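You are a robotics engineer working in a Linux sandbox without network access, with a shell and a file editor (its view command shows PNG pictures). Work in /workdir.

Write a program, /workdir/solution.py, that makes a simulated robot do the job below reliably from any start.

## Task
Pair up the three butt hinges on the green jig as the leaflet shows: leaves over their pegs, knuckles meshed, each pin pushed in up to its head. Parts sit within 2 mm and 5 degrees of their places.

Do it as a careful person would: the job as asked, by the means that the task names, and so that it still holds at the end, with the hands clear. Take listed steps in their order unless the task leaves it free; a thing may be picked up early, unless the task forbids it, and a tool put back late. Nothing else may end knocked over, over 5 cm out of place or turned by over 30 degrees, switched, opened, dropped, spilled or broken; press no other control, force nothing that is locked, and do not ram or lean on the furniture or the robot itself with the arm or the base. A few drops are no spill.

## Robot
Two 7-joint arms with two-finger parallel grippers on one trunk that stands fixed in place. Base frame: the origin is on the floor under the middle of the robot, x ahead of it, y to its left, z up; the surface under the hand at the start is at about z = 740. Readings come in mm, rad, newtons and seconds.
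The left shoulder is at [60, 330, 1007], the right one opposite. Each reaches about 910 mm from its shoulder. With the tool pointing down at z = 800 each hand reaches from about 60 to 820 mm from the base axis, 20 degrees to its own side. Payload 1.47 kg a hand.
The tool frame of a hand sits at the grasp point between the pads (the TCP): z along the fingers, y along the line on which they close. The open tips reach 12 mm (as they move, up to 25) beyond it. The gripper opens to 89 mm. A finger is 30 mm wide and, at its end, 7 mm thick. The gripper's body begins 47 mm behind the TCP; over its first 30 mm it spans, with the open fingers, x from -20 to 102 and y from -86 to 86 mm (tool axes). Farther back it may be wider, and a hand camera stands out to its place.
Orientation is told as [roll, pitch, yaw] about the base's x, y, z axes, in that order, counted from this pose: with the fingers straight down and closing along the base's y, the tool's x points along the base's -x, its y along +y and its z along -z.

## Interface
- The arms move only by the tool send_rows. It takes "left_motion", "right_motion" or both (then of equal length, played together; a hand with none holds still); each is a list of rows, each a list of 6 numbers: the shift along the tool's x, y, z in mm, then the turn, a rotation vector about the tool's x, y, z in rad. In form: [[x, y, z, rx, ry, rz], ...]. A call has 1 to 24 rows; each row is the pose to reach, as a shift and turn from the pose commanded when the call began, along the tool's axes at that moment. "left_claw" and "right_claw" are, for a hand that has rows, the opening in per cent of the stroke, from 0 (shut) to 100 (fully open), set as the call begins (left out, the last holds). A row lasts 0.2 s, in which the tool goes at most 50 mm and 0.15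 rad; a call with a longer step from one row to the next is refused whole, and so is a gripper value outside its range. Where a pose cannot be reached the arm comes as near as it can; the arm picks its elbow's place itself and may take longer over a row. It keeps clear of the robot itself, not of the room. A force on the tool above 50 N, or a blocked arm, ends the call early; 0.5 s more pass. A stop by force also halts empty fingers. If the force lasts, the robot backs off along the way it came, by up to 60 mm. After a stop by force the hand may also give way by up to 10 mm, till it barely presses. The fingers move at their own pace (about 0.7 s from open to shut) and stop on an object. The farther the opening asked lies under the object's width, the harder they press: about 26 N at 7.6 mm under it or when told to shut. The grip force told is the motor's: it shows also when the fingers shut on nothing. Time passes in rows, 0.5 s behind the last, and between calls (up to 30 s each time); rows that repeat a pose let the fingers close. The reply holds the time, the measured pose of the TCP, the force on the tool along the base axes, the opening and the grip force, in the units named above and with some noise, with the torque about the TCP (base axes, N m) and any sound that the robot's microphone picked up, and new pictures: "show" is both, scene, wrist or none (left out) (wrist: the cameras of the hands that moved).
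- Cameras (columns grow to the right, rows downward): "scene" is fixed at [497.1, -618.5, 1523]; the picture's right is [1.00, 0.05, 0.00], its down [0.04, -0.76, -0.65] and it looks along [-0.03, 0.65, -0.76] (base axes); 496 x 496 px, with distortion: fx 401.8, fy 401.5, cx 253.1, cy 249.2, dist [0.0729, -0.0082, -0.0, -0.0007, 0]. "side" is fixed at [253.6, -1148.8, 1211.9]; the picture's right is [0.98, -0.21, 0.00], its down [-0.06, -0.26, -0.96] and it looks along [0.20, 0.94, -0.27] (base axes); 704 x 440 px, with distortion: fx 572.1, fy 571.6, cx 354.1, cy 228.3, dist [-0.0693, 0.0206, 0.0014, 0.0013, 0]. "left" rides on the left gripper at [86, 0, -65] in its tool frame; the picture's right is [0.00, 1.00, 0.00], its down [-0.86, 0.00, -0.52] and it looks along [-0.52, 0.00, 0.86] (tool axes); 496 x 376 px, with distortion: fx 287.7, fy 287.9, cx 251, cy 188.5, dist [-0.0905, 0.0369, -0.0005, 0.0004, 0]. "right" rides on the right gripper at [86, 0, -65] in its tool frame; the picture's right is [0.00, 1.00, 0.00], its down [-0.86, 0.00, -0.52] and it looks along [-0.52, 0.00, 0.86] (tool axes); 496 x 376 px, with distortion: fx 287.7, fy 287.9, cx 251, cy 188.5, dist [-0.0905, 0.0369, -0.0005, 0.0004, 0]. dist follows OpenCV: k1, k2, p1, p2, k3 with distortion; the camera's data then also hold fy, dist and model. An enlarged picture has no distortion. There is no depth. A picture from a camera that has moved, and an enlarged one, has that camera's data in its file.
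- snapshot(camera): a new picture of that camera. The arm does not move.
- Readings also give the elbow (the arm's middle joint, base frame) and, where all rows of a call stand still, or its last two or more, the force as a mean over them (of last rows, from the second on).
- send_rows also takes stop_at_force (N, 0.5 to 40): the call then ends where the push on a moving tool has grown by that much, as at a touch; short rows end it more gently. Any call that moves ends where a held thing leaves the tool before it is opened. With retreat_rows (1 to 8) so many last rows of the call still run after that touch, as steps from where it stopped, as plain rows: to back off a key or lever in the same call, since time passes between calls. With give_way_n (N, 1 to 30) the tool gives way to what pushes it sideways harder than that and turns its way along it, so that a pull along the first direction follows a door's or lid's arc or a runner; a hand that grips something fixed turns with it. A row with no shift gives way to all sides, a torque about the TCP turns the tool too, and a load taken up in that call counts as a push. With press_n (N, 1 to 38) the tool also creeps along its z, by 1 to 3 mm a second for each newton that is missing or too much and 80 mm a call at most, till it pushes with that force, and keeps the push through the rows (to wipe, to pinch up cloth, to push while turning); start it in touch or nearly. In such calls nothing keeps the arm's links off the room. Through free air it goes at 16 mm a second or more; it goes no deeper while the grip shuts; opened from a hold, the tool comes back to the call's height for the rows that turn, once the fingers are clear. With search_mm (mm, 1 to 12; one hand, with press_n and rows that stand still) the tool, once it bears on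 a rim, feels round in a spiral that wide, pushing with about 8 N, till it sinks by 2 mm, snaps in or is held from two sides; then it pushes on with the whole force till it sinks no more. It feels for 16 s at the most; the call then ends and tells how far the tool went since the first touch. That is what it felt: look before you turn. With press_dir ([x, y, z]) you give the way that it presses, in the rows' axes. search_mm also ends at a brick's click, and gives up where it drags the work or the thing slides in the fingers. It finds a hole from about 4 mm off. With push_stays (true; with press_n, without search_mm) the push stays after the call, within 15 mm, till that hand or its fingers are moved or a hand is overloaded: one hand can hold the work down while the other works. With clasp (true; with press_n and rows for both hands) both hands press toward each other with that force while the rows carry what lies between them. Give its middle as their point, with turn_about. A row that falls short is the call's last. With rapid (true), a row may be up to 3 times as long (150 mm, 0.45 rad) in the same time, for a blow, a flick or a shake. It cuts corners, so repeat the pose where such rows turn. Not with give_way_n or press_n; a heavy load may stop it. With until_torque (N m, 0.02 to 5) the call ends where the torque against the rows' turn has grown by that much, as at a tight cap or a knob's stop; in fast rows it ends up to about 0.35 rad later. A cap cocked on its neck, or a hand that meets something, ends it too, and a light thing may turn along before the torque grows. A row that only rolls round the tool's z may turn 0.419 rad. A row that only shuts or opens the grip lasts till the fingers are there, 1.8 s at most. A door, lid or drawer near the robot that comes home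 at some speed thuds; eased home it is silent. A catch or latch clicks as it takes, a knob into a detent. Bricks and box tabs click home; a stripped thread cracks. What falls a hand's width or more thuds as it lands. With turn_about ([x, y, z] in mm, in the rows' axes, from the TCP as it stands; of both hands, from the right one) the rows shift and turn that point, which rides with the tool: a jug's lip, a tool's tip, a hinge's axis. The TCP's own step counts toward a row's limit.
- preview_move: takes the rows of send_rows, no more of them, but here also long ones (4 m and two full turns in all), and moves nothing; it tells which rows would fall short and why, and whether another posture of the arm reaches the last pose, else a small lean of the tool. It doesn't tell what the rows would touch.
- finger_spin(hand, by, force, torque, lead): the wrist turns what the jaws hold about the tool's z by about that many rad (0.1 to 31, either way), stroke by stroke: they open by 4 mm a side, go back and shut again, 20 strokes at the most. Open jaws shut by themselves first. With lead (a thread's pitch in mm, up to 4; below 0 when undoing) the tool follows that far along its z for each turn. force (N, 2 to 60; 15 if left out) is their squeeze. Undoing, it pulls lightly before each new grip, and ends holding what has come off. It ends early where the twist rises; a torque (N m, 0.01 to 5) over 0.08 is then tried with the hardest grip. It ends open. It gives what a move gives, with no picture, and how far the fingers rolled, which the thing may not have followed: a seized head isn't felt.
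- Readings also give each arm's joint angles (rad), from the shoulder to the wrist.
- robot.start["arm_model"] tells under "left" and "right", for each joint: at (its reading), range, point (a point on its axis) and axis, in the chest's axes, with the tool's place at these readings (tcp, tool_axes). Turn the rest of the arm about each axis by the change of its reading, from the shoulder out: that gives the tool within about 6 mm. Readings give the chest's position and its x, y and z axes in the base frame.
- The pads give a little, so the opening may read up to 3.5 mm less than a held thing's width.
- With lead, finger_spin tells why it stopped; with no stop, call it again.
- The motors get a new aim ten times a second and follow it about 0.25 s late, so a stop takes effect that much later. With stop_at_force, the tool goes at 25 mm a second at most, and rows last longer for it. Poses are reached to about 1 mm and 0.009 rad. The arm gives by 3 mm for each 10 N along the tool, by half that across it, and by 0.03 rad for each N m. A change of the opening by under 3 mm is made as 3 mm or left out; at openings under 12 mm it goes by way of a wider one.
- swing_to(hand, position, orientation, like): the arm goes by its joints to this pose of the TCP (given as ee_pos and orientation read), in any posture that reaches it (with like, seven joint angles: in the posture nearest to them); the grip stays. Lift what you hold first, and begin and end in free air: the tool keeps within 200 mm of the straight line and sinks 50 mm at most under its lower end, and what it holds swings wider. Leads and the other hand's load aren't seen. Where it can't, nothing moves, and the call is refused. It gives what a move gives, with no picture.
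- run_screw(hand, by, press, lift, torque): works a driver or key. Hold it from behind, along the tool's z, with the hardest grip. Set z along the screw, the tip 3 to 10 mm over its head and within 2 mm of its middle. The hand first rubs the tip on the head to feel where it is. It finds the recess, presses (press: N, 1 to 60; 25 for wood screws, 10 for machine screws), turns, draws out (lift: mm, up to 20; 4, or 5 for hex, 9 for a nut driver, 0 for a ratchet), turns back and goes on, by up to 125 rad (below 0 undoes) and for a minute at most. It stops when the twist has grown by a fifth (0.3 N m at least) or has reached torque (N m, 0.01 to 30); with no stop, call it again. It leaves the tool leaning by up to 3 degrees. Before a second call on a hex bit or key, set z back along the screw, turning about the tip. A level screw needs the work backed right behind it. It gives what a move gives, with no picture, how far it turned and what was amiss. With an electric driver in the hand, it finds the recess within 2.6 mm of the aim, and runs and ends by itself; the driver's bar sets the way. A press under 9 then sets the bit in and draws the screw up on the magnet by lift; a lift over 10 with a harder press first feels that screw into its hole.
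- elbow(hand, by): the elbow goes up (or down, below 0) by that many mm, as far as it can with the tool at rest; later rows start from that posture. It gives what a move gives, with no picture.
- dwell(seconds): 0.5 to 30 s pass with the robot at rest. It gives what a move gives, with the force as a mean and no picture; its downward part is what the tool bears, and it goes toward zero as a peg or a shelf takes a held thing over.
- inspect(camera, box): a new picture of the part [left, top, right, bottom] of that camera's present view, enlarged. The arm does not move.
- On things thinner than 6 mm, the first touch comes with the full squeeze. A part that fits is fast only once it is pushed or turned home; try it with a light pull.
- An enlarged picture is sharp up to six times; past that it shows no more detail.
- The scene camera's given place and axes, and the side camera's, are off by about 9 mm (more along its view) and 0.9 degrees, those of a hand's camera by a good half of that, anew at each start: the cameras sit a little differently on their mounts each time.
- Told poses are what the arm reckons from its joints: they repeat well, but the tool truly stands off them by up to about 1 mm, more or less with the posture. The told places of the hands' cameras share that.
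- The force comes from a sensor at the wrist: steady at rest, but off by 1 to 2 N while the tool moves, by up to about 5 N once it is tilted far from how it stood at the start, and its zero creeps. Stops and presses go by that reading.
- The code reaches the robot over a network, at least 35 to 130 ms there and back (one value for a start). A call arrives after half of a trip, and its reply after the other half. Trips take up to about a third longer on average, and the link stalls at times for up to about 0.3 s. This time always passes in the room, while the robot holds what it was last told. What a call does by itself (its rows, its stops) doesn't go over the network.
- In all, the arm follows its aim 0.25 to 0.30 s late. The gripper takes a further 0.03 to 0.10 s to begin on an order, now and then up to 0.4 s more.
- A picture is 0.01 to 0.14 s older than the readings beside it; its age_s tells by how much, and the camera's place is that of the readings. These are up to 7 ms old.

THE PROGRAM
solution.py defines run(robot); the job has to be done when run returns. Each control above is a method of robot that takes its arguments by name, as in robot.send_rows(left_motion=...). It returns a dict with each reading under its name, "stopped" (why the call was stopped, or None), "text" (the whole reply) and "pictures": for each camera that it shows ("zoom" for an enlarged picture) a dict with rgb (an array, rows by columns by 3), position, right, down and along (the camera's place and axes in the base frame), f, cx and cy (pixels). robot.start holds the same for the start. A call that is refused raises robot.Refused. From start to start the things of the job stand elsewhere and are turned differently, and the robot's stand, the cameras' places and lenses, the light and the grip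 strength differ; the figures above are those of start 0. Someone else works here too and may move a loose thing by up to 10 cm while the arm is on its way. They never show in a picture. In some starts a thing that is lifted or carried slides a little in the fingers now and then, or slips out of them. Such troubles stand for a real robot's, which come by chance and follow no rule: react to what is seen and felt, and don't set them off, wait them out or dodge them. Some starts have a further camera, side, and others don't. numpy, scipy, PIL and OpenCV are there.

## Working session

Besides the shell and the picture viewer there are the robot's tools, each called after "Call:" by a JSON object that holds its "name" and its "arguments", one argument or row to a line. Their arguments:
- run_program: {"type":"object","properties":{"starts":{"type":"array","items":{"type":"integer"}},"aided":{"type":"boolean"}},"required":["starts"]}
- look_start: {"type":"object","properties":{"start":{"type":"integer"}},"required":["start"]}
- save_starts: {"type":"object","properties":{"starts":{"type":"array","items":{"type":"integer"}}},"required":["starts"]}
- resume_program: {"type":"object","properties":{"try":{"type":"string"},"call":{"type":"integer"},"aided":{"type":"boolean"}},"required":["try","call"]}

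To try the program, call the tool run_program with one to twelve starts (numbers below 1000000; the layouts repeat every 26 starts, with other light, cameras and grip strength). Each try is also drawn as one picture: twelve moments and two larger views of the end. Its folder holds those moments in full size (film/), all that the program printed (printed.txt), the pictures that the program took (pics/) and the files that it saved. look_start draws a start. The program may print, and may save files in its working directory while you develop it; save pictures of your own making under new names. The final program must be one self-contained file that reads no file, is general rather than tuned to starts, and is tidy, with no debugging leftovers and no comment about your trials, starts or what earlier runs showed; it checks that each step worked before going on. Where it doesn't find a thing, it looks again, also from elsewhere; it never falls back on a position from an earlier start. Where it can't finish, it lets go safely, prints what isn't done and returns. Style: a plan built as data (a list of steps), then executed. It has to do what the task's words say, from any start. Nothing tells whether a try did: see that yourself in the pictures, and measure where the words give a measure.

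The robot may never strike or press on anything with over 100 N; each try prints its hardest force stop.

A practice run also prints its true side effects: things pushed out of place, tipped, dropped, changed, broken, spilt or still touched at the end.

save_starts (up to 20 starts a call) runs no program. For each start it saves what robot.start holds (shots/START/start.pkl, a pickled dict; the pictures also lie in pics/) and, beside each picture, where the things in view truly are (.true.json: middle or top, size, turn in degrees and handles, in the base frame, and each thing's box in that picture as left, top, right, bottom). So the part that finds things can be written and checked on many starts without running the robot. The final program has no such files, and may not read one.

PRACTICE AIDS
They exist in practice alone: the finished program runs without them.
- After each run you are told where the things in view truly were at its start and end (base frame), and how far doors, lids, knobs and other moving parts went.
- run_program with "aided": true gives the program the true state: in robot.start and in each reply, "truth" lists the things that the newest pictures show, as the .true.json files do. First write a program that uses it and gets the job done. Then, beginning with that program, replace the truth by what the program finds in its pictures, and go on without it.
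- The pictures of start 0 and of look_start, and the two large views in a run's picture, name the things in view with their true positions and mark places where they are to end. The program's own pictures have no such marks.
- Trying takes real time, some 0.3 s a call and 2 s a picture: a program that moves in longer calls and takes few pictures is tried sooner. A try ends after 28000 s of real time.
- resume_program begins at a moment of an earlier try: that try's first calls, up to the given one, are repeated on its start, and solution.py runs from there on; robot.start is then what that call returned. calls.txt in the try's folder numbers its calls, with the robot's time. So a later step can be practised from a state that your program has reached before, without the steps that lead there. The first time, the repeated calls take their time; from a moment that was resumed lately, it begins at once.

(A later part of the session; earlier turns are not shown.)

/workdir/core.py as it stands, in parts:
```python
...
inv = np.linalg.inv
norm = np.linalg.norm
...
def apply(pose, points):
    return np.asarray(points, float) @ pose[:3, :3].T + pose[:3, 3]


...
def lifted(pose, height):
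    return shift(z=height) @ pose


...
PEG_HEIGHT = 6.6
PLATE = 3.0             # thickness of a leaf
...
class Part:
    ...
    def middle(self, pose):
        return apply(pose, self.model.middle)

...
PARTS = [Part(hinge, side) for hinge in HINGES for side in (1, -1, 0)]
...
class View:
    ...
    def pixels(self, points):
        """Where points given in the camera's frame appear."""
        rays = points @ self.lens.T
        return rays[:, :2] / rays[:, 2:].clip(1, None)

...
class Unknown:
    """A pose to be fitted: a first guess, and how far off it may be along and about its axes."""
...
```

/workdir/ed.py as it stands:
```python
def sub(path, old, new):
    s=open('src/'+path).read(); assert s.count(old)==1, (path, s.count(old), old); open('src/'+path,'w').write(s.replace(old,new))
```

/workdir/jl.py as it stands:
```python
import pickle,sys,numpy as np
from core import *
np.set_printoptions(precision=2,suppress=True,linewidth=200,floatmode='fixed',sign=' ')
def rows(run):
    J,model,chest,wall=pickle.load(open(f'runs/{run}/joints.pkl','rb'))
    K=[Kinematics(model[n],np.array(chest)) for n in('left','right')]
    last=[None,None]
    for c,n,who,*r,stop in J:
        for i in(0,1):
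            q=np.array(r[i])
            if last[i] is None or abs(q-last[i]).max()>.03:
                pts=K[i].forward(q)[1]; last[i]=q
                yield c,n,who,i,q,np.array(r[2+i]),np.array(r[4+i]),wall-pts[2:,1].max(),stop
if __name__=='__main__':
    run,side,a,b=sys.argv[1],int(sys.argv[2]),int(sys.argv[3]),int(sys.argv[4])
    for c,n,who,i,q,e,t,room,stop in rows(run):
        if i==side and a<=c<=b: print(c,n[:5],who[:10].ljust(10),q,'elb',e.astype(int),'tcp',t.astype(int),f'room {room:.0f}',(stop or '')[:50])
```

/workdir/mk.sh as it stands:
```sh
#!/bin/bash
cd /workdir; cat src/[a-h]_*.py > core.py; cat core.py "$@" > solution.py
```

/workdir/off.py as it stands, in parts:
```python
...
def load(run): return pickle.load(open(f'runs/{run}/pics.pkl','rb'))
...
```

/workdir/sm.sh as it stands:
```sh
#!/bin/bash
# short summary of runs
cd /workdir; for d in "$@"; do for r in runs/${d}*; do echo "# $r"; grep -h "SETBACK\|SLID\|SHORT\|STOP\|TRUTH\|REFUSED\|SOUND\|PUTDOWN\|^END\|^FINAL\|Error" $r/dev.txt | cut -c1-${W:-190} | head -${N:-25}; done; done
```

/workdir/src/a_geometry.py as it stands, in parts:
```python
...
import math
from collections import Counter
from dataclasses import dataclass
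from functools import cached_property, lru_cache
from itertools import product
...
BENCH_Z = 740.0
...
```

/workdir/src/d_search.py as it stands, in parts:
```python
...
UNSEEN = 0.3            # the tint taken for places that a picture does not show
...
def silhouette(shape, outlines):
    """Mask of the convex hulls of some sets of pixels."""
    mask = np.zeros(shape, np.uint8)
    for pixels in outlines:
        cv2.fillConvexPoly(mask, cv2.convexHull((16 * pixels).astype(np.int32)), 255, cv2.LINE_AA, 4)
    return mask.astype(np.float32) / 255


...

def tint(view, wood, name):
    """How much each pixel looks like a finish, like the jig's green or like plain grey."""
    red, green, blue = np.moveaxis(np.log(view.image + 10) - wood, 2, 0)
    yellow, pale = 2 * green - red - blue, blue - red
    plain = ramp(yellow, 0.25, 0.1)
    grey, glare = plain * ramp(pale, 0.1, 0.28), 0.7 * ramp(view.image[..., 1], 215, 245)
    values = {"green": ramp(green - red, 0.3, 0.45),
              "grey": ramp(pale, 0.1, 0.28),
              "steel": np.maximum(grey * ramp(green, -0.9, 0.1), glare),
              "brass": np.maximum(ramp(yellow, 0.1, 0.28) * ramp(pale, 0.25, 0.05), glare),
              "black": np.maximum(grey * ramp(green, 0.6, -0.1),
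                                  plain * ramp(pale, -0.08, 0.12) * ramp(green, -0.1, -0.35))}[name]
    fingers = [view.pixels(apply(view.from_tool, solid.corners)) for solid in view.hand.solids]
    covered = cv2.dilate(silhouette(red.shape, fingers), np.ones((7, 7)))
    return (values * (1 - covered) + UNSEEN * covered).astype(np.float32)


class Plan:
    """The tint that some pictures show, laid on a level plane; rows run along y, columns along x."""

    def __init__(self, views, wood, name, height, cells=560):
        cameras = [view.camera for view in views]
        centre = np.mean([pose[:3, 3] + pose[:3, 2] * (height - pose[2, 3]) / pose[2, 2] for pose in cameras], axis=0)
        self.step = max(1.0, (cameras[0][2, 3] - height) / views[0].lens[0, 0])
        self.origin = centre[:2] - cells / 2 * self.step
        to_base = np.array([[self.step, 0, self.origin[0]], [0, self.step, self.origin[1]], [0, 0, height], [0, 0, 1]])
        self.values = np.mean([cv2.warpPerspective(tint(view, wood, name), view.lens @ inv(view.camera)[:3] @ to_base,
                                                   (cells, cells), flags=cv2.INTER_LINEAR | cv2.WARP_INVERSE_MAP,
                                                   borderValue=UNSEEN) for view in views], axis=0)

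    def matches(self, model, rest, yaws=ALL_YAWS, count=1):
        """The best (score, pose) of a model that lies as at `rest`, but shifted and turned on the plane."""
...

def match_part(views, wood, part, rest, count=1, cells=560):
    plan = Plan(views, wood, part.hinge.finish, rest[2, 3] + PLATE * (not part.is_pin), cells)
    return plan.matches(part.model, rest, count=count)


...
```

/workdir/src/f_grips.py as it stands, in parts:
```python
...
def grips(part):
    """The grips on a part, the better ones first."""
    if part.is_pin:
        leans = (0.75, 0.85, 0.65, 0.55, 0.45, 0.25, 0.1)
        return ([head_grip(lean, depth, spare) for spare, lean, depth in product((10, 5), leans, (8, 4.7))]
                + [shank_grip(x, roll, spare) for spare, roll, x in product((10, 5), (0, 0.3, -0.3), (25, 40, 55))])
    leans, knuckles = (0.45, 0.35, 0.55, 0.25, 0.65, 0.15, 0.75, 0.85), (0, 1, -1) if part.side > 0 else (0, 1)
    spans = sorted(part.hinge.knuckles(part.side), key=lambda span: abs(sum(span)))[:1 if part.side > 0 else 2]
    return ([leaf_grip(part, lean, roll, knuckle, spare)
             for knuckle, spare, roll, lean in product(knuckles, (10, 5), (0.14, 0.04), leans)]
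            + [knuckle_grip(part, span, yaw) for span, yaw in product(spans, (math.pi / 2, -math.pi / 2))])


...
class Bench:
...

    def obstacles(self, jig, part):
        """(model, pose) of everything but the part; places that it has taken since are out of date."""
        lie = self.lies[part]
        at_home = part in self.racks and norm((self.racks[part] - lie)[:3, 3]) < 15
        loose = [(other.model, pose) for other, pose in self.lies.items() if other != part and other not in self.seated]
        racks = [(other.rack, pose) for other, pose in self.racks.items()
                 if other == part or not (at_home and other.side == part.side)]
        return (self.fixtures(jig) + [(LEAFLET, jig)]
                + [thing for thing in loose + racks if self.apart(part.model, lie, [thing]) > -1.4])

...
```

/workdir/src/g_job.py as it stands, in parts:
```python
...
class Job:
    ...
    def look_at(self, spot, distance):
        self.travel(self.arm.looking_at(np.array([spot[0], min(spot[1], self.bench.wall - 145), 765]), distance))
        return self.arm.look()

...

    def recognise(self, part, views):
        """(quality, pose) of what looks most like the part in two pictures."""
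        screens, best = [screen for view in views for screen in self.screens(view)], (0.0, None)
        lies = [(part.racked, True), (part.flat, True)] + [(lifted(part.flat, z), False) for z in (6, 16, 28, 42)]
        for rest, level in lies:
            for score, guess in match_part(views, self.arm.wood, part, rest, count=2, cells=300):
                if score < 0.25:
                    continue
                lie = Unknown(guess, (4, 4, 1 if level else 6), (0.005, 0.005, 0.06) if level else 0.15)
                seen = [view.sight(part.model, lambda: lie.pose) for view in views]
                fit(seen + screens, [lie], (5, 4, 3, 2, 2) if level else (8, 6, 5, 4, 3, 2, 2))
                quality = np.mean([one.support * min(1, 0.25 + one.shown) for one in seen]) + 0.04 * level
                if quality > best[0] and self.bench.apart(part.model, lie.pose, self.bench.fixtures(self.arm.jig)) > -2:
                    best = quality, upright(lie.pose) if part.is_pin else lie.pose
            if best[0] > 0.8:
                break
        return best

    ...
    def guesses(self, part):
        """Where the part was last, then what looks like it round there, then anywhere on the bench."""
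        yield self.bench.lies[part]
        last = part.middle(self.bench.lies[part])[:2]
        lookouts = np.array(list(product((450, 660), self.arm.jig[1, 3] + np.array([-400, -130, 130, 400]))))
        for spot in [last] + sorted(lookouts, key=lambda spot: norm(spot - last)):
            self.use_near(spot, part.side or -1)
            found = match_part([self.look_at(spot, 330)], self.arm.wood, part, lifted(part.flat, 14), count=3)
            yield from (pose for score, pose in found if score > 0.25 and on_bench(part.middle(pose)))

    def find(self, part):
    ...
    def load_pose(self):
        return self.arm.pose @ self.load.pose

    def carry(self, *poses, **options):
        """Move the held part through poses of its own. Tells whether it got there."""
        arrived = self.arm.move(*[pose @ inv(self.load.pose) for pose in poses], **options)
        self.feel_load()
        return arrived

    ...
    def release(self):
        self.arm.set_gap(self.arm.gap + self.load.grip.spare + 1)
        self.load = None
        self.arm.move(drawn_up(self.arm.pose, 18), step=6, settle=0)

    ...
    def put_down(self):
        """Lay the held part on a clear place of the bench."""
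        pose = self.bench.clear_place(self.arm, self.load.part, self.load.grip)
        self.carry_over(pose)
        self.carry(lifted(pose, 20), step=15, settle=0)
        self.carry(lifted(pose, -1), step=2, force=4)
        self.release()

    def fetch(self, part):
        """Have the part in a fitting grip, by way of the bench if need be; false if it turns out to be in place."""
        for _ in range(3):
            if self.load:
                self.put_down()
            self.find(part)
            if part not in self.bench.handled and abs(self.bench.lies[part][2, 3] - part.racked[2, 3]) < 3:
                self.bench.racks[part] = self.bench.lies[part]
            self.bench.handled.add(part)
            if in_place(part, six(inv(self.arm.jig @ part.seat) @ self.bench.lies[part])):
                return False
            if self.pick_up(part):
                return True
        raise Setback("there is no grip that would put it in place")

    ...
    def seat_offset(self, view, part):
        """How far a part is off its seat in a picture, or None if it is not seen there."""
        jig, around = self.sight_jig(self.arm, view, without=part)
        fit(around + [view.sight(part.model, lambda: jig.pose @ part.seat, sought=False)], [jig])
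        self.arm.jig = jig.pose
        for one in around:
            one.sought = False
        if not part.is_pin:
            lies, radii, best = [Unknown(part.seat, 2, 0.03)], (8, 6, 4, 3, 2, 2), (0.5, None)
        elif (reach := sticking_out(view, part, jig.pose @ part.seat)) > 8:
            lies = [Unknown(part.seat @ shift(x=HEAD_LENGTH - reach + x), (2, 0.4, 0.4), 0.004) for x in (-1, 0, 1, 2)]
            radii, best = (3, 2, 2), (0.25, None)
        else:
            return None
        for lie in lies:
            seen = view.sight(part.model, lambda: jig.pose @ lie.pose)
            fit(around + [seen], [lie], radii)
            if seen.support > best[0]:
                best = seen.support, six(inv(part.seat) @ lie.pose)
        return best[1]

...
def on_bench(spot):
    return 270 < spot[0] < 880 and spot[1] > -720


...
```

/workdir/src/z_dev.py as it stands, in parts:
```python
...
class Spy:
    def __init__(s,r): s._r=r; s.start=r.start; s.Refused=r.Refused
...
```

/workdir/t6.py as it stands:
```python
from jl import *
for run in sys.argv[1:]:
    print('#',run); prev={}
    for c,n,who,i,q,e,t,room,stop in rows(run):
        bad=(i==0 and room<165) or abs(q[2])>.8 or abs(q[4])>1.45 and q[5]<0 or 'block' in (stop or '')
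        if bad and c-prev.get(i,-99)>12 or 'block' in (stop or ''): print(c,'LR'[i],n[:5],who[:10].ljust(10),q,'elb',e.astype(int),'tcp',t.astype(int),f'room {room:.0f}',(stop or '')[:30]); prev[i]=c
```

```bash
cd /workdir && cat sim7.py && python - <<'E'
from ed import sub
sub('g_job.py',"(8, 6, 4, 3, 2, 2), (0.5, None)","(8, 6, 4, 3, 2, 2), (0.58, None)")
sub('f_grips.py',"(0.45, 0.35, 0.55, 0.25, 0.65, 0.15, 0.75, 0.85)","(0.45, 0.35, 0.25, 0.15, 0.55, 0.65, 0.75, 0.85)")
E
./mk.sh src/z_dev.py && time python sim7.py 2>&1 | tail -40
```

```text
from sim1 import *
import time
for s in range(13):
    job=layout(s); out=[]; t=time.time()
    for p in PARTS:
        arm=job.arms[1 if p.side>0 else -1]; g=job.bench.choose_grip(arm,p,True)
        out.append('None' if g is None else f'#{[id(x) for x in grips(p)].index(id(g))}/{math.asin(g.pose[0,2]):.2f}/{job.bench.ease(arm,job.bench.lies[p]@g.pose):.2f}')
        job.bench.seated.add(p)
    print(s,' '.join(out),round(time.time()-t))
0 #2/0.25/0.98 #0/0.45/1.00 #0/0.75/1.00 #0/0.45/1.00 #0/0.45/1.00 #0/0.75/1.00 #0/0.45/0.96 #1/0.35/1.00 #0/0.75/1.00 1
1 #2/0.25/1.00 #0/0.45/0.99 #0/0.75/1.00 #1/0.35/1.00 #3/0.15/1.00 #0/0.75/1.00 #2/0.25/1.00 #0/0.45/1.00 #0/0.75/1.00 1
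2 #1/0.35/1.00 #3/0.15/1.00 #0/0.75/1.00 #3/0.15/1.00 #3/0.15/1.00 #0/0.75/1.00 #0/0.45/1.00 #3/0.15/1.00 #0/0.75/1.00 1
3 #0/0.45/1.00 #5/0.65/1.00 #0/0.75/1.00 #0/0.45/1.00 #9/0.35/0.96 #0/0.75/1.00 #0/0.45/1.00 #0/0.45/1.00 #0/0.75/1.00 2
4 #0/0.45/1.00 #3/0.15/1.00 #0/0.75/1.00 #3/0.15/1.00 #3/0.15/1.00 #0/0.75/1.00 #4/0.55/1.00 #3/0.15/1.00 #0/0.75/1.00 1
5 #0/0.45/1.00 #5/0.65/1.00 #0/0.75/1.00 #9/0.35/1.00 #0/0.45/1.00 #0/0.75/1.00 #0/0.45/1.00 #0/0.45/0.99 #0/0.75/1.00 1
6 #1/0.35/1.00 #2/0.25/1.00 #0/0.75/1.00 #0/0.45/1.00 #1/0.35/0.98 #0/0.75/1.00 #1/0.35/1.00 #2/0.25/0.98 #0/0.75/1.00 1
7 #0/0.45/1.00 #5/0.65/1.00 #0/0.75/1.00 #3/0.15/1.00 #2/0.25/1.00 #0/0.75/1.00 #3/0.15/1.00 #1/0.35/0.98 #0/0.75/1.00 1
8 #1/0.35/1.00 #0/0.45/1.00 #0/0.75/1.00 #0/0.45/0.99 #0/0.45/1.00 #0/0.75/1.00 #0/0.45/0.94 #0/0.45/0.99 #0/0.75/1.00 2
9 #2/0.25/1.00 #5/0.65/1.00 #0/0.75/1.00 #2/0.25/0.99 #0/0.45/0.97 #0/0.75/1.00 #8/0.45/0.95 #0/0.45/1.00 #0/0.75/1.00 2
10 #1/0.35/1.00 #3/0.15/1.00 #0/0.75/1.00 #3/0.15/1.00 #3/0.15/1.00 #0/0.75/1.00 #0/0.45/1.00 #2/0.25/0.97 #0/0.75/1.00 1
11 #3/0.15/1.00 #3/0.15/0.98 #0/0.75/1.00 #0/0.45/0.99 #3/0.15/1.00 #0/0.75/1.00 #2/0.25/1.00 #3/0.15/1.00 #0/0.75/1.00 1
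12 #2/0.25/1.00 #5/0.65/1.00 #0/0.75/1.00 #2/0.25/1.00 #3/0.15/1.00 #0/0.75/1.00 #2/0.25/1.00 #2/0.25/1.00 #0/0.75/1.00 1
real	0m16.298s
user	0m16.318s
sys	0m0.075s
```

```bash
cd /workdir && python - <<'E'
from ed import sub
sub('d_search.py','''def tint(view, wood, name):
    """How much each pixel looks like a finish, like the jig's green or like plain grey."""''','''def tint(view, wood, name, known):
    """How much each pixel looks like a finish, the jig's green or plain grey; the fingers and known things are blanked."""''')
sub('d_search.py','''    fingers = [view.pixels(apply(view.from_tool, solid.corners)) for solid in view.hand.solids]
    covered = cv2.dilate(silhouette(red.shape, fingers), np.ones((7, 7)))
    return (values * (1 - covered) + UNSEEN * covered).astype(np.float32)
''','''    blanked = [(view.hand, view.from_tool, 7)] + [(model, inv(view.camera) @ pose, 1) for model, pose in known]
    for model, pose, rim in blanked:
        outlines = [view.pixels(apply(pose, solid.corners)) for solid in model.solids]
        covered = cv2.dilate(silhouette(red.shape, outlines), np.ones((rim, rim)))
        values = values * (1 - covered) + UNSEEN * covered
    return values.astype(np.float32)
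''')
sub('d_search.py','''    def __init__(self, views, wood, name, height, cells=560):''','''    def __init__(self, views, wood, name, height, cells=560, known=()):''')
sub('d_search.py','''        self.values = np.mean([cv2.warpPerspective(tint(view, wood, name), view.lens @ inv(view.camera)[:3] @ to_base,
                                                   (cells, cells), flags=cv2.INTER_LINEAR | cv2.WARP_INVERSE_MAP,
                                                   borderValue=UNSEEN) for view in views], axis=0)
''','''        self.values = np.mean([
            cv2.warpPerspective(tint(view, wood, name, known), view.lens @ inv(view.camera)[:3] @ to_base, (cells, cells),
                                flags=cv2.INTER_LINEAR | cv2.WARP_INVERSE_MAP, borderValue=UNSEEN)
            for view in views], axis=0)
''')
sub('d_search.py','''def match_part(views, wood, part, rest, count=1, cells=560):
    plan = Plan(views, wood, part.hinge.finish, rest[2, 3] + PLATE * (not part.is_pin), cells)
''','''def match_part(views, wood, part, rest, count=1, cells=560, known=()):
    plan = Plan(views, wood, part.hinge.finish, rest[2, 3] + PLATE * (not part.is_pin), cells, known)
''')
sub('f_grips.py','''    def obstacles(self, jig, part):''','''    def mates(self, jig, part):
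        """(model, pose) of the parts in place that have the same finish."""
        return [(other.model, jig @ other.seat) for other in PARTS if other in self.seated and other.hinge == part.hinge]

    def obstacles(self, jig, part):''')
sub('g_job.py','''    def recognise(self, part, views):
        """(quality, pose) of what looks most like the part in two pictures."""
        screens, best = [screen for view in views for screen in self.screens(view)], (0.0, None)
        lies = [(part.racked, True), (part.flat, True)] + [(lifted(part.flat, z), False) for z in (6, 16, 28, 42)]
        for rest, level in lies:
            for score, guess in match_part(views, self.arm.wood, part, rest, count=2, cells=300):
                if score < 0.25:
                    continue
                lie = Unknown(guess, (4, 4, 1 if level else 6), (0.005, 0.005, 0.06) if level else 0.15)
''','''    def matches(self, part, views, rest, count, cells):
        found = match_part(views, self.arm.wood, part, rest, count, cells, self.bench.mates(self.arm.jig, part))
        return [pose for score, pose in found if score > 0.25 and on_bench(part.middle(pose))]

    def ways_to_lie(self, part, views):
        """Lists of poses at which the part may lie in some pictures, each with whether it would lie level."""
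        for rest in (part.racked, part.flat):
            yield self.matches(part, views, rest, 2, 300), True
        seat = self.arm.jig @ part.seat
        if not part.is_pin and norm((self.bench.lies[part] - seat)[:3, 3]) < 40:
            yield [seat, lifted(seat, PEG_HEIGHT)], False
        for height in (6, 16, 28, 42):
            yield self.matches(part, views, lifted(part.flat, height), 2, 300), False

    def recognise(self, part, views):
        """(quality, pose) of what looks most like the part in two pictures."""
        screens, best = [screen for view in views for screen in self.screens(view)], (0.0, None)
        for guesses, level in self.ways_to_lie(part, views):
            for guess in guesses:
                lie = Unknown(guess, (4, 4, 1 if level else 6), (0.005, 0.005, 0.06) if level else 0.15)
''')
sub('g_job.py','''            found = match_part([self.look_at(spot, 330)], self.arm.wood, part, lifted(part.flat, 14), count=3)
            yield from (pose for score, pose in found if score > 0.25 and on_bench(part.middle(pose)))
''','''            yield from self.matches(part, [self.look_at(spot, 330)], lifted(part.flat, 14), 3, 560)
''')
E
./mk.sh src/z_dev.py && python -c "import solution" ; cat t7.py | head -40; ls runs | tail -20
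```

```text
from off import *
import sys
for run in sys.argv[1:]:
  print('#',run)
  for p in load(run):
    if p['who']!='look_at_station': continue
    job,view=state(p); a=job.arm
    spot=apply(view.camera,(0,0,200)); h=min(HINGES,key=lambda h:abs(apply(a.jig,(0,h.station,0))[1]-spot[1]))
    out=[]
    for part in h.leaves:
        t=truth(p,part); there=t is not None and norm(np.array(t['centre'])-part.middle(a.jig@part.seat))<3
        FITS.clear(); o=job.seat_offset(view,part); sup=FITS[-1][0][-1].support
        ok=o is not None and in_place(part,o)
        if not there or not ok or sup<.68: out.append(f"{part} there={there} ok={ok} {sup:.2f} {fmt(FITS[-1][1][0].offset)}")
    if out: print(p['call'],' | '.join(out))
019_start0
019_start1
019_start2
019_start4
019_start6
019_start7
020_start1
021_start1
022_start1
023_start0
023_start2
023_start6
023_start7
024_start2
024_start4
024_start6
025_start4
026_start4
027_start4
028_start6
```

```bash
cd /workdir && python - <<'E'
from ed import sub
sub('g_job.py','''        if self.load:
            try:
                self.put_down()
            except Setback:
                if self.load:
                    self.carry(lifted(self.load_pose(), -70), step=4, force=4)
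                    self.release()
        if self.arm:
''','''        for way in (self.put_down, self.put_down_here):
            if self.load:
                with suppress(Setback, self.arm.robot.Refused):
                    way()
        if self.arm:
''')
sub('g_job.py','''        self.carry(lifted(pose, 20), step=15, settle=0)
        self.carry(lifted(pose, -1), step=2, force=4)
        self.release()
''','''        self.carry(lifted(pose, 20), step=15, settle=0)
        self.put_down_here()

    def put_down_here(self):
        """Lower the held part until it touches something, and let it go."""
        lowest = apply(self.load_pose(), self.load.part.model.corners)[:, 2].min()
        self.carry(lifted(self.load_pose(), BENCH_Z - 1 - lowest), step=2, force=4)
        self.release()
''')
sub('a_geometry.py','''from collections import Counter
''','''from collections import Counter
from contextlib import suppress
''')
E
./mk.sh src/z_dev.py && python -c "import solution"
```

```text
(no output)
```

Call:
{"name": "run_program", "arguments": {
  "starts": [1,3,5,8,9,10],
  "aided": true
}}

```text
start 1: the program ran to its end; ended at 550 s after 362 calls; force stops 0; side effects: none; picture: runs/029_start1/film.png
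truly, at the start (base frame, mm): steel three-knuckle leaf middle [543.0, 152.0, 768.0], turned 82.0 degrees; steel two-knuckle leaf middle [578.0, -256.0, 768.0], turned -123.0 degrees; steel button-head pin middle [745.0, -251.0, 765.0], turned -90.0 degrees; brass three-knuckle leaf middle [564.0, 294.0, 768.0], turned 82.0 degrees; brass two-knuckle leaf middle [539.0, -317.0, 768.0], turned -123.0 degrees; brass button-head pin middle [739.0, -301.0, 765.0], turned -90.0 degrees; black three-knuckle leaf middle [554.0, 223.0, 768.0], turned 82.0 degrees; black two-knuckle leaf middle [617.0, -195.0, 768.0], turned -123.0 degrees; black button-head pin middle [733.0, -351.0, 765.0], turned -90.0 degrees; parts board middle [578.0, -256.0, 751.0], turned -123.0 degrees; parts board middle [554.0, 223.0, 751.0], turned -98.0 degrees; pin cradle middle [737.0, -300.0, 752.0], turned -90.0 degrees; grooved roller middle [579.0, -550.0, 748.0], turned -90.0 degrees; grooved roller middle [649.0, -595.0, 748.0], turned -90.0 degrees; grooved roller middle [564.0, -625.0, 748.0], turned -90.0 degrees; black slide block middle [739.0, -605.0, 754.0], turned -90.0 degrees
truly, at the end (base frame, mm): steel three-knuckle leaf middle [714.0, 104.0, 780.0], turned 90.0 degrees; steel two-knuckle leaf middle [714.0, 72.0, 780.0], turned -90.0 degrees; steel button-head pin middle [707.0, 88.0, 780.0], turned -90.0 degrees; brass three-knuckle leaf middle [708.0, 5.0, 780.0], turned 90.0 degrees; brass two-knuckle leaf middle [708.0, -25.0, 780.0], turned -90.0 degrees; brass button-head pin middle [702.0, -10.0, 780.0], turned -90.0 degrees; black three-knuckle leaf middle [702.0, -95.0, 780.0], turned 91.0 degrees; black two-knuckle leaf middle [702.0, -121.0, 780.0],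 turned -90.0 degrees; black button-head pin middle [696.0, -108.0, 780.0], turned -90.0 degrees; parts board middle [554.0, 223.0, 751.0], turned -98.0 degrees; parts board middle [578.0, -256.0, 751.0], turned -123.0 degrees; grooved roller middle [579.0, -550.0, 748.0], turned -90.0 degrees; grooved roller middle [564.0, -625.0, 748.0], turned -90.0 degrees
Could not lay the steel two-knuckle leaf over its pegs: it slipped out of the fingers.
Could not push the black pin in up to its head: it slipped out of the fingers.
All three hinges are paired up.

start 3: the program ran to its end; ended at 532 s after 346 calls; force stops 0; side effects: none; picture: runs/029_start3/film.png
truly, at the start (base frame, mm): steel three-knuckle leaf middle [472.0, 322.0, 768.0], turned 53.0 degrees; steel two-knuckle leaf middle [422.0, -161.0, 768.0], turned -107.0 degrees; steel button-head pin middle [701.0, -157.0, 765.0], turned -84.0 degrees; brass three-knuckle leaf middle [559.0, 437.0, 768.0], turned 53.0 degrees; brass two-knuckle leaf middle [402.0, -230.0, 768.0], turned -107.0 degrees; brass button-head pin middle [701.0, -208.0, 765.0], turned -84.0 degrees; black three-knuckle leaf middle [515.0, 380.0, 768.0], turned 53.0 degrees; black two-knuckle leaf middle [443.0, -92.0, 768.0], turned -107.0 degrees; black button-head pin middle [700.0, -258.0, 765.0], turned -84.0 degrees; brass wire guide middle [509.0, -685.0, 756.0], turned -90.0 degrees; grooved roller middle [519.0, -600.0, 748.0], turned -90.0 degrees; brass wire guide middle [509.0, -780.0, 756.0], turned -90.0 degrees; grooved roller middle [514.0, -525.0, 748.0], turned -90.0 degrees; grooved roller middle [604.0, -575.0, 748.0], turned -90.0 degrees; parts board middle [515.0, 380.0, 751.0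], turned -127.0 degrees; grooved roller middle [599.0, -495.0, 748.0], turned -90.0 degrees
truly, at the end (base frame, mm): steel three-knuckle leaf middle [664.0, 204.0, 780.0], turned 90.0 degrees; steel two-knuckle leaf middle [664.0, 172.0, 780.0], turned -90.0 degrees; steel button-head pin middle [658.0, 188.0, 780.0], turned -90.0 degrees; brass three-knuckle leaf middle [658.0, 104.0, 780.0], turned 90.0 degrees; brass two-knuckle leaf middle [658.0, 75.0, 780.0], turned -90.0 degrees; brass button-head pin middle [652.0, 90.0, 780.0], turned -90.0 degrees; black three-knuckle leaf middle [652.0, 5.0, 780.0], turned 90.0 degrees; black two-knuckle leaf middle [652.0, -21.0, 780.0], turned -90.0 degrees; black button-head pin middle [645.0, -8.0, 780.0], turned -90.0 degrees; parts board middle [422.0, -161.0, 751.0], turned -107.0 degrees; parts board middle [515.0, 380.0, 751.0], turned -127.0 degrees; grooved roller middle [529.0, -450.0, 748.0], turned -90.0 degrees; grooved roller middle [514.0, -525.0, 748.0], turned -90.0 degrees; pin cradle middle [699.0, -207.0, 752.0], turned -84.0 degrees; grooved roller middle [599.0, -495.0, 748.0], turned -90.0 degrees
Could not push the brass pin in up to its head: it slipped out of the fingers.
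All three hinges are paired up.

start 5: the program ran to its end; ended at 489 s after 327 calls; force stops 0; side effects: none; picture: runs/029_start5/film.png
truly, at the start (base frame, mm): steel three-knuckle leaf middle [700.0, 321.0, 768.0], turned 70.0 degrees; steel two-knuckle leaf middle [600.0, -262.0, 768.0], turned -66.0 degrees; steel button-head pin middle [754.0, -176.0, 765.0], turned -90.0 degrees; brass three-knuckle leaf middle [749.0, 457.0, 768.0], turned 70.0 degrees; brass two-knuckle leaf middle [630.0, -328.0, 768.0], turned -66.0 degrees; brass button-head pin middle [749.0, -226.0, 765.0], turned -90.0 degrees; black three-knuckle leaf middle [724.0, 389.0, 768.0], turned 70.0 degrees; black two-knuckle leaf middle [571.0, -197.0, 768.0], turned -66.0 degrees; black button-head pin middle [743.0, -276.0, 765.0], turned -90.0 degrees; grooved roller middle [614.0, -575.0, 748.0], turned -90.0 degrees; grooved roller middle [619.0, -650.0, 748.0], turned -90.0 degrees; brass wire guide middle [609.0, -735.0, 756.0], turned -90.0 degrees; grooved roller middle [629.0, -500.0, 748.0], turned -90.0 degrees; brass wire guide middle [609.0, -830.0, 756.0], turned -90.0 degrees; grooved roller middle [699.0, -545.0, 748.0], turned -90.0 degrees
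truly, at the end (base frame, mm): steel three-knuckle leaf middle [764.0, 154.0, 780.0], turned 90.0 degrees; steel two-knuckle leaf middle [764.0, 122.0, 780.0], turned -90.0 degrees; steel button-head pin middle [757.0, 138.0, 780.0], turned -90.0 degrees; brass three-knuckle leaf middle [758.0, 54.0, 780.0], turned 90.0 degrees; brass two-knuckle leaf middle [758.0, 25.0, 780.0], turned -90.0 degrees; brass button-head pin middle [752.0, 40.0, 780.0], turned -90.0 degrees; black three-knuckle leaf middle [752.0, -45.0, 780.0], turned 91.0 degrees; black two-knuckle leaf middle [752.0, -71.0, 780.0], turned -90.0 degrees; black button-head pin middle [746.0, -58.0, 780.0], turned -90.0 degrees; parts board middle [600.0, -262.0, 751.0], turned -66.0 degrees; grooved roller middle [629.0, -500.0, 748.0], turned -90.0 degrees
All three hinges are paired up.

start 8: the program ran to its end; ended at 501 s after 327 calls; force stops 0; side effects: none; picture: runs/029_start8/film.png
truly, at the start (base frame, mm): steel three-knuckle leaf middle [697.0, 195.0, 768.0], turned 90.0 degrees; steel two-knuckle leaf middle [577.0, -351.0, 768.0], turned -75.0 degrees; steel button-head pin middle [734.0, -266.0, 765.0], turned -83.0 degrees; brass three-knuckle leaf middle [696.0, 339.0, 768.0], turned 90.0 degrees; brass two-knuckle leaf middle [596.0, -421.0, 768.0], turned -75.0 degrees; brass button-head pin middle [734.0, -317.0, 765.0], turned -83.0 degrees; black three-knuckle leaf middle [696.0, 267.0, 768.0], turned 90.0 degrees; black two-knuckle leaf middle [558.0, -282.0, 768.0], turned -75.0 degrees; black button-head pin middle [735.0, -367.0, 765.0], turned -83.0 degrees; grooved roller middle [564.0, -675.0, 748.0], turned -90.0 degrees; grooved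 roller middle [579.0, -600.0, 748.0], turned -90.0 degrees; grooved roller middle [569.0, -750.0, 748.0], turned -90.0 degrees; parts board middle [696.0, 267.0, 751.0], turned -90.0 degrees; grooved roller middle [649.0, -645.0, 748.0], turned -90.0 degrees; grooved roller middle [654.0, -725.0, 748.0], turned -90.0 degrees
truly, at the end (base frame, mm): steel three-knuckle leaf middle [714.0, 54.0, 780.0], turned 90.0 degrees; steel two-knuckle leaf middle [714.0, 22.0, 780.0], turned -90.0 degrees; steel button-head pin middle [707.0, 38.0, 780.0], turned -90.0 degrees; brass three-knuckle leaf middle [708.0, -45.0, 780.0], turned 90.0 degrees; brass two-knuckle leaf middle [708.0, -75.0, 780.0], turned -90.0 degrees; brass button-head pin middle [701.0, -60.0, 780.0], turned -90.0 degrees; black three-knuckle leaf middle [702.0, -145.0, 780.0], turned 90.0 degrees; black two-knuckle leaf middle [702.0, -171.0, 780.0], turned -90.0 degrees; black button-head pin middle [695.0, -158.0, 780.0], turned -90.0 degrees; parts board middle [577.0, -351.0, 751.0], turned -75.0 degrees; grooved roller middle [579.0, -600.0, 748.0], turned -90.0 degrees; parts board middle [696.0, 267.0, 751.0], turned -90.0 degrees; grooved roller middle [564.0, -675.0, 748.0], turned -90.0 degrees
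All three hinges are paired up.

start 9: the program ran to its end; ended at 540 s after 346 calls; force stops 0; side effects: none; picture: runs/029_start9/film.png
truly, at the start (base frame, mm): steel three-knuckle leaf middle [607.0, 228.0, 768.0], turned 113.0 degrees; steel two-knuckle leaf middle [573.0, -202.0, 768.0], turned -122.0 degrees; steel button-head pin middle [744.0, -193.0, 765.0], turned -84.0 degrees; brass three-knuckle leaf middle [550.0, 360.0, 768.0], turned 113.0 degrees; brass two-knuckle leaf middle [535.0, -262.0, 768.0], turned -122.0 degrees; brass button-head pin middle [743.0, -243.0, 765.0], turned -84.0 degrees; black three-knuckle leaf middle [578.0, 294.0, 768.0], turned 113.0 degrees; black two-knuckle leaf middle [612.0, -141.0, 768.0], turned -122.0 degrees; black button-head pin middle [742.0, -293.0, 765.0], turned -84.0 degrees; parts board middle [573.0, -202.0, 751.0], turned -122.0 degrees; parts board middle [578.0, 294.0, 751.0], turned -67.0 degrees; grooved roller middle [579.0, -500.0, 748.0], turned -90.0 degrees
truly, at the end (base frame, mm): steel three-knuckle leaf middle [714.0, 154.0, 780.0], turned 90.0 degrees; steel two-knuckle leaf middle [714.0, 122.0, 780.0], turned -90.0 degrees; steel button-head pin middle [708.0, 138.0, 780.0], turned -90.0 degrees; brass three-knuckle leaf middle [708.0, 55.0, 780.0], turned 90.0 degrees; brass two-knuckle leaf middle [708.0, 26.0, 780.0], turned -90.0 degrees; brass button-head pin middle [701.0, 40.0, 780.0], turned -90.0 degrees; black three-knuckle leaf middle [702.0, -45.0, 780.0], turned 90.0 degrees; black two-knuckle leaf middle [702.0, -71.0, 780.0], turned -90.0 degrees; black button-head pin middle [696.0, -58.0, 780.0], turned -89.0 degrees;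 parts board middle [578.0, 294.0, 751.0], turned -67.0 degrees; parts board middle [573.0, -202.0, 751.0], turned -122.0 degrees; grooved roller middle [579.0, -500.0, 748.0], turned -90.0 degrees; grooved roller middle [564.0, -575.0, 748.0], turned -90.0 degrees
Could not push the black pin in up to its head: it slipped out of the fingers.
All three hinges are paired up.

start 10: the program ran to its end; ended at 516 s after 327 calls; force stops 0; side effects: none; picture: runs/029_start10/film.png
truly, at the start (base frame, mm): steel three-knuckle leaf middle [481.0, 74.0, 768.0], turned 109.0 degrees; steel two-knuckle leaf middle [485.0, -192.0, 768.0], turned -100.0 degrees; steel button-head pin middle [662.0, -246.0, 765.0], turned -85.0 degrees; brass three-knuckle leaf middle [435.0, 211.0, 768.0], turned 109.0 degrees; brass two-knuckle leaf middle [472.0, -263.0, 768.0], turned -100.0 degrees; brass button-head pin middle [660.0, -297.0, 765.0], turned -85.0 degrees; black three-knuckle leaf middle [458.0, 142.0, 768.0], turned 109.0 degrees; black two-knuckle leaf middle [499.0, -121.0, 768.0], turned -100.0 degrees; black button-head pin middle [658.0, -347.0, 765.0], turned -85.0 degrees; parts board middle [485.0, -192.0, 751.0], turned -100.0 degrees; parts board middle [458.0, 142.0, 751.0], turned -71.0 degrees; pin cradle middle [658.0, -296.0, 752.0], turned -85.0 degrees; grooved roller middle [529.0, -550.0, 748.0], turned -90.0 degrees; grooved roller middle [514.0, -625.0, 748.0], turned -90.0 degrees; grooved roller middle [599.0, -595.0, 748.0], turned -90.0 degrees
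truly, at the end (base frame, mm): steel three-knuckle leaf middle [664.0, 104.0, 780.0], turned 90.0 degrees; steel two-knuckle leaf middle [664.0, 72.0, 780.0], turned -90.0 degrees; steel button-head pin middle [658.0, 88.0, 780.0], turned -90.0 degrees; brass three-knuckle leaf middle [658.0, 5.0, 780.0], turned 90.0 degrees; brass two-knuckle leaf middle [658.0, -24.0, 780.0], turned -90.0 degrees; brass button-head pin middle [651.0, -10.0, 780.0], turned -90.0 degrees; black three-knuckle leaf middle [652.0, -95.0, 780.0], turned 91.0 degrees; black two-knuckle leaf middle [652.0, -121.0, 780.0], turned -90.0 degrees; black button-head pin middle [646.0, -108.0, 780.0], turned -90.0 degrees; parts board middle [485.0, -192.0, 751.0], turned -100.0 degrees; parts board middle [458.0, 142.0, 751.0], turned -71.0 degrees; grooved roller middle [529.0, -550.0, 748.0], turned -90.0 degrees; pin cradle middle [658.0, -296.0, 752.0], turned -85.0 degrees; grooved roller middle [514.0, -625.0, 748.0], turned -90.0 degrees; grooved roller middle [599.0, -595.0, 748.0], turned -90.0 degrees
All three hinges are paired up.
```

```bash
cd /workdir && ./sm.sh 029; python t6.py 029_start1 029_start3 029_start5 029_start8 029_start9 029_start10 2>&1 | tail -30
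```

```text
# runs/029_start1
   SLIDE c71 carry steel two-knuckle leaf [  0.6   2.5 -40. ] tilt 0 -> 0 at [578.0, -254.0, 768.0] gap 12.9
   STOP c71 send_rows stopped in row 3 (right hand): the held thing left the tool; the commanded pose is now the measured one
   c71 lower_leaf r [ 565.3 -252.2  826.5] err [-0.6 -0.5 -0.2|-0 -0 -0] F [0.4, -0.2, 0.3] gap 12.9 stopped in row 3 (right hand): the held thing left the tool; the commanded pose is now th
SETBACK c72 lay the steel two-knuckle leaf over its pegs : Setback it slipped out of the fingers
  HELD c89 [-0.4 0.3 -0.7|26 56 16] sups 93 62 65 truth-est [-0.1  0.3 -0.5] yaw 0 tilt 4 SLID
   TRUTH c135 steel button-head pin [697.0, 88.0, 780.0] -90.0 -> [705.0, 88.0, 780.0] -90.0 tilt 11
   TRUTH c231 brass button-head pin [690.0, -10.0, 780.0] -90.0 -> [699.0, -10.0, 780.0] -90.0 tilt 11
   c285 lower_leaf r [ 689.  -123.8  803.4] err [-0.4 0.3 1.2|-2 3 -4] F [-0.2, -0.3, 0.6] gap 38.4 stopped in row 13 (right hand): the force on the tool changed by as much as was asked; the
   SLIDE c306 carry black button-head pin [  3.8   1.8 -27.9] tilt 11 -> 11 at [737.0, -350.0, 765.0] gap 0.0
   STOP c306 send_rows stopped in row 3 (right hand): the held thing left the tool; the commanded pose is now the measured one
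   c306 enter_pin r [ 684.8 -352.4  821.8] err [0.2 -0.8 -6.1|-0 -1 0] F [-0.1, -0.4, 0.3] gap 0.0 stopped in row 3 (right hand): the held thing left the tool; the commanded pose is now the 
SETBACK c307 push the black pin in up to its head : Setback it slipped out of the fingers
  HELD c326 [-0.3 -0.8 1.0|-12 57 16] sups 60 56 55 truth-est [1.  1.  0.4] yaw -0 tilt 12 SLID
  HELD c329 [0.2 -0.0 0.1|-1 -46 -2] sups 82 71 68 truth-est [-0.3 -0.1 -1. ] yaw 1 tilt 13 SLID
   TRUTH c346 black button-head pin [685.0, -108.0, 780.0] -90.0 -> [693.0, -108.0, 780.0] -90.0 tilt 11
END calls 362 t 549.7 cpu 53
FINAL 0.8 0.7 0.8 0.9 0.7 0.9 0.7 0.7 0.6
# runs/029_start10
   TRUTH c119 steel button-head pin [646.0, 88.0, 780.0] -90.0 -> [654.0, 88.0, 780.0] -90.0 tilt 11
   TRUTH c215 brass button-head pin [641.0, -10.0, 780.0] -90.0 -> [649.0, -10.0, 780.0] -90.0 tilt 11
   TRUTH c311 black button-head pin [635.0, -108.0, 780.0] -90.0 -> [643.0, -108.0, 780.0] -90.0 tilt 11
   c312 push_home r [ 578.3 -108.1  794. ] err [-3.1 -0.0 -0.1|1 1 -3] F [-1.6, -0.3, 0.3] gap 0.0 stopped in row 7 (right hand): the force on the tool changed by as much as was asked; the  
END calls 327 t 516.0 cpu 49
FINAL 1.4 1.3 0.4 1.3 1.2 1.2 1.1 1.2 0.8
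# runs/029_start3
  HELD c101 [-4.5 -0.7 0.5|3 -2 9] sups 84 87 80 truth-est [4.1 1.1 0.1] yaw -1 tilt 10 SLID
  HELD c104 [5.0 -0.0 -0.1|-1 -2 0] sups 83 83 90 truth-est [-1.1  0.3  0. ] yaw -0 tilt 10 SLID
   TRUTH c122 steel button-head pin [647.0, 188.0, 780.0] -90.0 -> [656.0, 188.0, 780.0] -90.0 tilt 11
   SLIDE c197 carry brass button-head pin [ -2.5  -0.2 -40.4] tilt 10 -> 79 at [698.0, -208.0, 768.0] gap 0.0
   STOP c197 send_rows stopped in row 3 (right hand): the held thing left the tool; the commanded pose is now the measured one
   c197 enter_pin r [ 646.4 -213.6  828.3] err [-0.5 0.3 -0.3|-1 -0 1] F [-0.8, -0.1, -0.5] gap 0.0 stopped in row 3 (right hand): the held thing left the tool; the commanded pose is now the
SETBACK c198 push the brass pin in up to its head : Setback it slipped out of the fingers
   TRUTH c234 brass button-head pin [641.0, 90.0, 780.0] -90.0 -> [648.0, 90.0, 780.0] -90.0 tilt 79
   TRUTH c330 black button-head pin [635.0, -8.0, 780.0] -90.0 -> [643.0, -8.0, 780.0] -90.0 tilt 11
END calls 346 t 531.6 cpu 50
FINAL 1.1 1.1 0.7 0.8 0.7 0.7 0.9 0.9 0.9
# runs/029_start5
   TRUTH c119 steel button-head pin [746.0, 138.0, 780.0] -90.0 -> [755.0, 138.0, 780.0] -90.0 tilt 11
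   TRUTH c215 brass button-head pin [741.0, 40.0, 780.0] -90.0 -> [749.0, 40.0, 780.0] -90.0 tilt 11
   TRUTH c311 black button-head pin [735.0, -58.0, 780.0] -90.0 -> [742.0, -58.0, 780.0] -90.0 tilt 11
   TRUTH c312 black button-head pin [742.0, -58.0, 780.0] -90.0 -> [746.0, -58.0, 780.0] -89.0 tilt 11
END calls 327 t 488.6 cpu 50
FINAL 1.5 1.5 1.5 1.3 1.4 1.2 1.6 1.7 1.6
# runs/029_start8
   TRUTH c119 steel button-head pin [696.0, 38.0, 780.0] -90.0 -> [704.0, 38.0, 780.0] -90.0 tilt 11
   TRUTH c215 brass button-head pin [691.0, -60.0, 780.0] -90.0 -> [699.0, -60.0, 780.0] -90.0 tilt 11
   c216 push_home r [627.1 -60.  793.2] err [-3.4 0.0 0.5|2 5 -5] F [-1.5, -0.1, -0.1] gap 0.0 stopped in row 6 (right hand): the force on the tool changed by as much as was asked; the  SHOR
   TRUTH c311 black button-head pin [685.0, -158.0, 780.0] -90.0 -> [693.0, -158.0, 780.0] -90.0 tilt 11
   c312 push_home r [ 625.2 -157.7  790. ] err [-3.5 0.4 -0.4|-5 -3 3] F [-1.4, -0.4, 0.1] gap 0.0 stopped in row 6 (right hand): the force on the tool changed by as much as was asked; the  
END calls 327 t 501.4 cpu 50
FINAL 0.9 0.8 0.8 1.0 0.4 0.6 0.5 0.5 0.4
# runs/029_start9
   c49 lower_leaf l [711.8 156.2 798.1] err [0.2 -0.2 2.1|-6 1 -3] F [0.5, -0.4, -0.2] gap 44.4 stopped in row 16 (left hand): the force on the tool changed by as much as was asked; the  SHO
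   TRUTH c119 steel button-head pin [696.0, 138.0, 780.0] -90.0 -> [704.0, 138.0, 780.0] -90.0 tilt 11
   TRUTH c120 steel button-head pin [704.0, 138.0, 780.0] -90.0 -> [708.0, 138.0, 780.0] -90.0 tilt 11
   c146 lower_leaf l [706.   56.6 798.7] err [-0.1 -0.0 1.6|-4 4 -6] F [0.3, -0.5, -0.3] gap 41.2 stopped in row 16 (left hand): the force on the tool changed by as much as was asked; the  S
   TRUTH c215 brass button-head pin [692.0, 40.0, 780.0] -90.0 -> [697.0, 40.0, 780.0] -90.0 tilt 11
   TRUTH c216 brass button-head pin [697.0, 40.0, 780.0] -90.0 -> [701.0, 40.0, 780.0] -90.0 tilt 11
   SLIDE c290 carry black button-head pin [ -1.   -0.3 -43.1] tilt 11 -> 28 at [741.0, -294.0, 765.0] gap 0.0
   STOP c290 send_rows stopped in row 3 (right hand): the held thing left the tool; the commanded pose is now the measured one
   c290 enter_pin r [ 692.8 -299.8  828.3] err [-0.0 0.4 -0.1|-1 0 1] F [0.6, -0.3, 0.3] gap 0.0 stopped in row 3 (right hand): the held thing left the tool; the commanded pose is now the SH
SETBACK c291 push the black pin in up to its head : Setback it slipped out of the fingers
  HELD c313 [0.4 -0.1 3.2|1 17 2] sups 81 75 72 truth-est [ 1.9  1.  -1.3] yaw -1 tilt 28 SLID
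   TRUTH c330 black button-head pin [685.0, -58.0, 780.0] -90.0 -> [692.0, -58.0, 780.0] -90.0 tilt 34
   TRUTH c331 black button-head pin [692.0, -58.0, 780.0] -90.0 -> [696.0, -58.0, 780.0] -90.0 tilt 34
END calls 346 t 540.3 cpu 51
FINAL 1.6 1.7 2.2 2.1 2.2 1.7 1.8 1.8 2.5
28 L swing travel     [ 0.14 -0.38  0.17  2.31 -0.15  0.68  0.41] elb [    0   329  1299] tcp [  520   200  1071] room 144 
57 L swing park       [ 0.04 -0.72  0.10  2.48  0.03  1.08  0.12] elb [ -94  330 1261] tcp [  399   279  1060] room 151 
90 R swing travel     [-0.82  0.56  0.85  2.03 -1.74  0.18  1.32] elb [ 214 -438 1237] tcp [ 673 -273  879] room 777 
105 R send_ carry      [-0.10  0.82  0.98  1.97 -1.87  0.97  1.99] elb [ 298 -309 1185] tcp [ 556   37  800] room 452 
108 L swing park       [ 0.04 -0.72  0.10  2.48  0.03  1.08  0.12] elb [ -93  331 1262] tcp [  400   279  1060] room 150 
128 L swing travel     [-0.01  0.23  0.01  2.27  0.15  0.03 -0.16] elb [  178   330  1280] tcp [ 647  345  892] room 144 
141 L send_ carry      [-0.10  0.51  0.09  1.95  0.41  0.26 -0.37] elb [  247   343  1238] tcp [ 694  342  827] room 128 
154 L swing park       [ 0.04 -0.72  0.10  2.48  0.03  1.08  0.12] elb [ -93  330 1262] tcp [  400   280  1060] room 151 
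187 R swing travel     [-0.97  0.63  0.92  2.02 -1.68  0.17  1.15] elb [ 207 -470 1224] tcp [ 681 -324  880] room 826 
202 R send_ carry      [-0.40  0.75  1.06  2.15 -1.96  0.89  1.98] elb [ 279 -374 1203] tcp [567 -59 798] room 544 
204 L swing park       [ 0.05 -0.72  0.10  2.48  0.03  1.08  0.12] elb [ -93  332 1261] tcp [  400   279  1059] room 150 
224 L swing travel     [ 0.06  0.24 -0.04  2.26 -0.26  0.03  0.28] elb [  179   325  1280] tcp [ 649  300  893] room 163 
237 L send_ carry      [ 0.04  0.51  0.07  1.96  0.27  0.22 -0.13] elb [  248   320  1237] tcp [ 694  270  828] room 164 
250 L swing park       [ 0.04 -0.72  0.10  2.47  0.04  1.08  0.12] elb [ -93  332 1262] tcp [  400   279  1060] room 151 
280 R swing travel     [-0.98  0.52  0.81  2.05 -1.15  0.17  0.73] elb [ 191 -457 1242] tcp [ 679 -402  889] room 890 
295 R send_ carry      [-0.78  0.70  1.16  2.35 -2.16  0.76  2.00] elb [ 239 -439 1217] tcp [ 558 -157  797] room 646 
300 L swing park       [ 0.04 -0.71  0.10  2.47  0.03  1.08  0.12] elb [ -93  332 1263] tcp [  400   279  1060] room 150 
# 029_start9
195 R send_ carry_over [-0.04  0.68  0.92  2.00 -1.74  0.90  1.98] elb [ 271 -298 1213] tcp [ 547   39  827] room 549 
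283 R swing travel     [-0.81  0.60  0.81  1.97 -1.66  0.18  1.23] elb [ 221 -445 1229] tcp [ 693 -299  879] room 899 
299 R swing travel     [-0.81  0.60  0.81  1.97 -1.66  0.18  1.24] elb [ 222 -445 1229] tcp [ 692 -299  879] room 899 
314 R send_ carry      [-0.35  0.68  0.99  2.19 -1.97  0.83  2.05] elb [ 268 -358 1217] tcp [558 -58 798] room 646 
# 029_start10
1 R swing find_jig   [-1.15 -0.68  0.95  2.24  0.55  1.37  2.70] elb [  32 -165 1253] tcp [ 435 -310 1004] room 701 
90 R swing travel     [-0.93  0.35  0.99  2.25 -1.94  0.19  1.71] elb [ 171 -407 1271] tcp [ 603 -251  879] room 799 
105 R send_ carry      [ 0.07  0.84  0.99  1.94 -1.80  1.11  2.06] elb [ 293 -269 1181] tcp [ 505   87  798] room 448 
187 R swing travel     [-1.17  0.46  1.11  2.25 -1.94  0.19  1.54] elb [ 162 -449 1260] tcp [ 607 -301  879] room 849 
202 R send_ carry      [-0.33  0.79  1.14  2.21 -1.96  1.01  2.06] elb [ 286 -358 1198] tcp [518 -10 799] room 551 
283 R swing travel     [-1.32  0.56  1.16  2.24 -1.89  0.19  1.33] elb [ 149 -486 1244] tcp [ 611 -351  879] room 899 
298 R send_ carry      [-0.70  0.76  1.24  2.38 -2.08  0.93  2.00] elb [ 256 -430 1207] tcp [ 529 -107  799] room 647 
```

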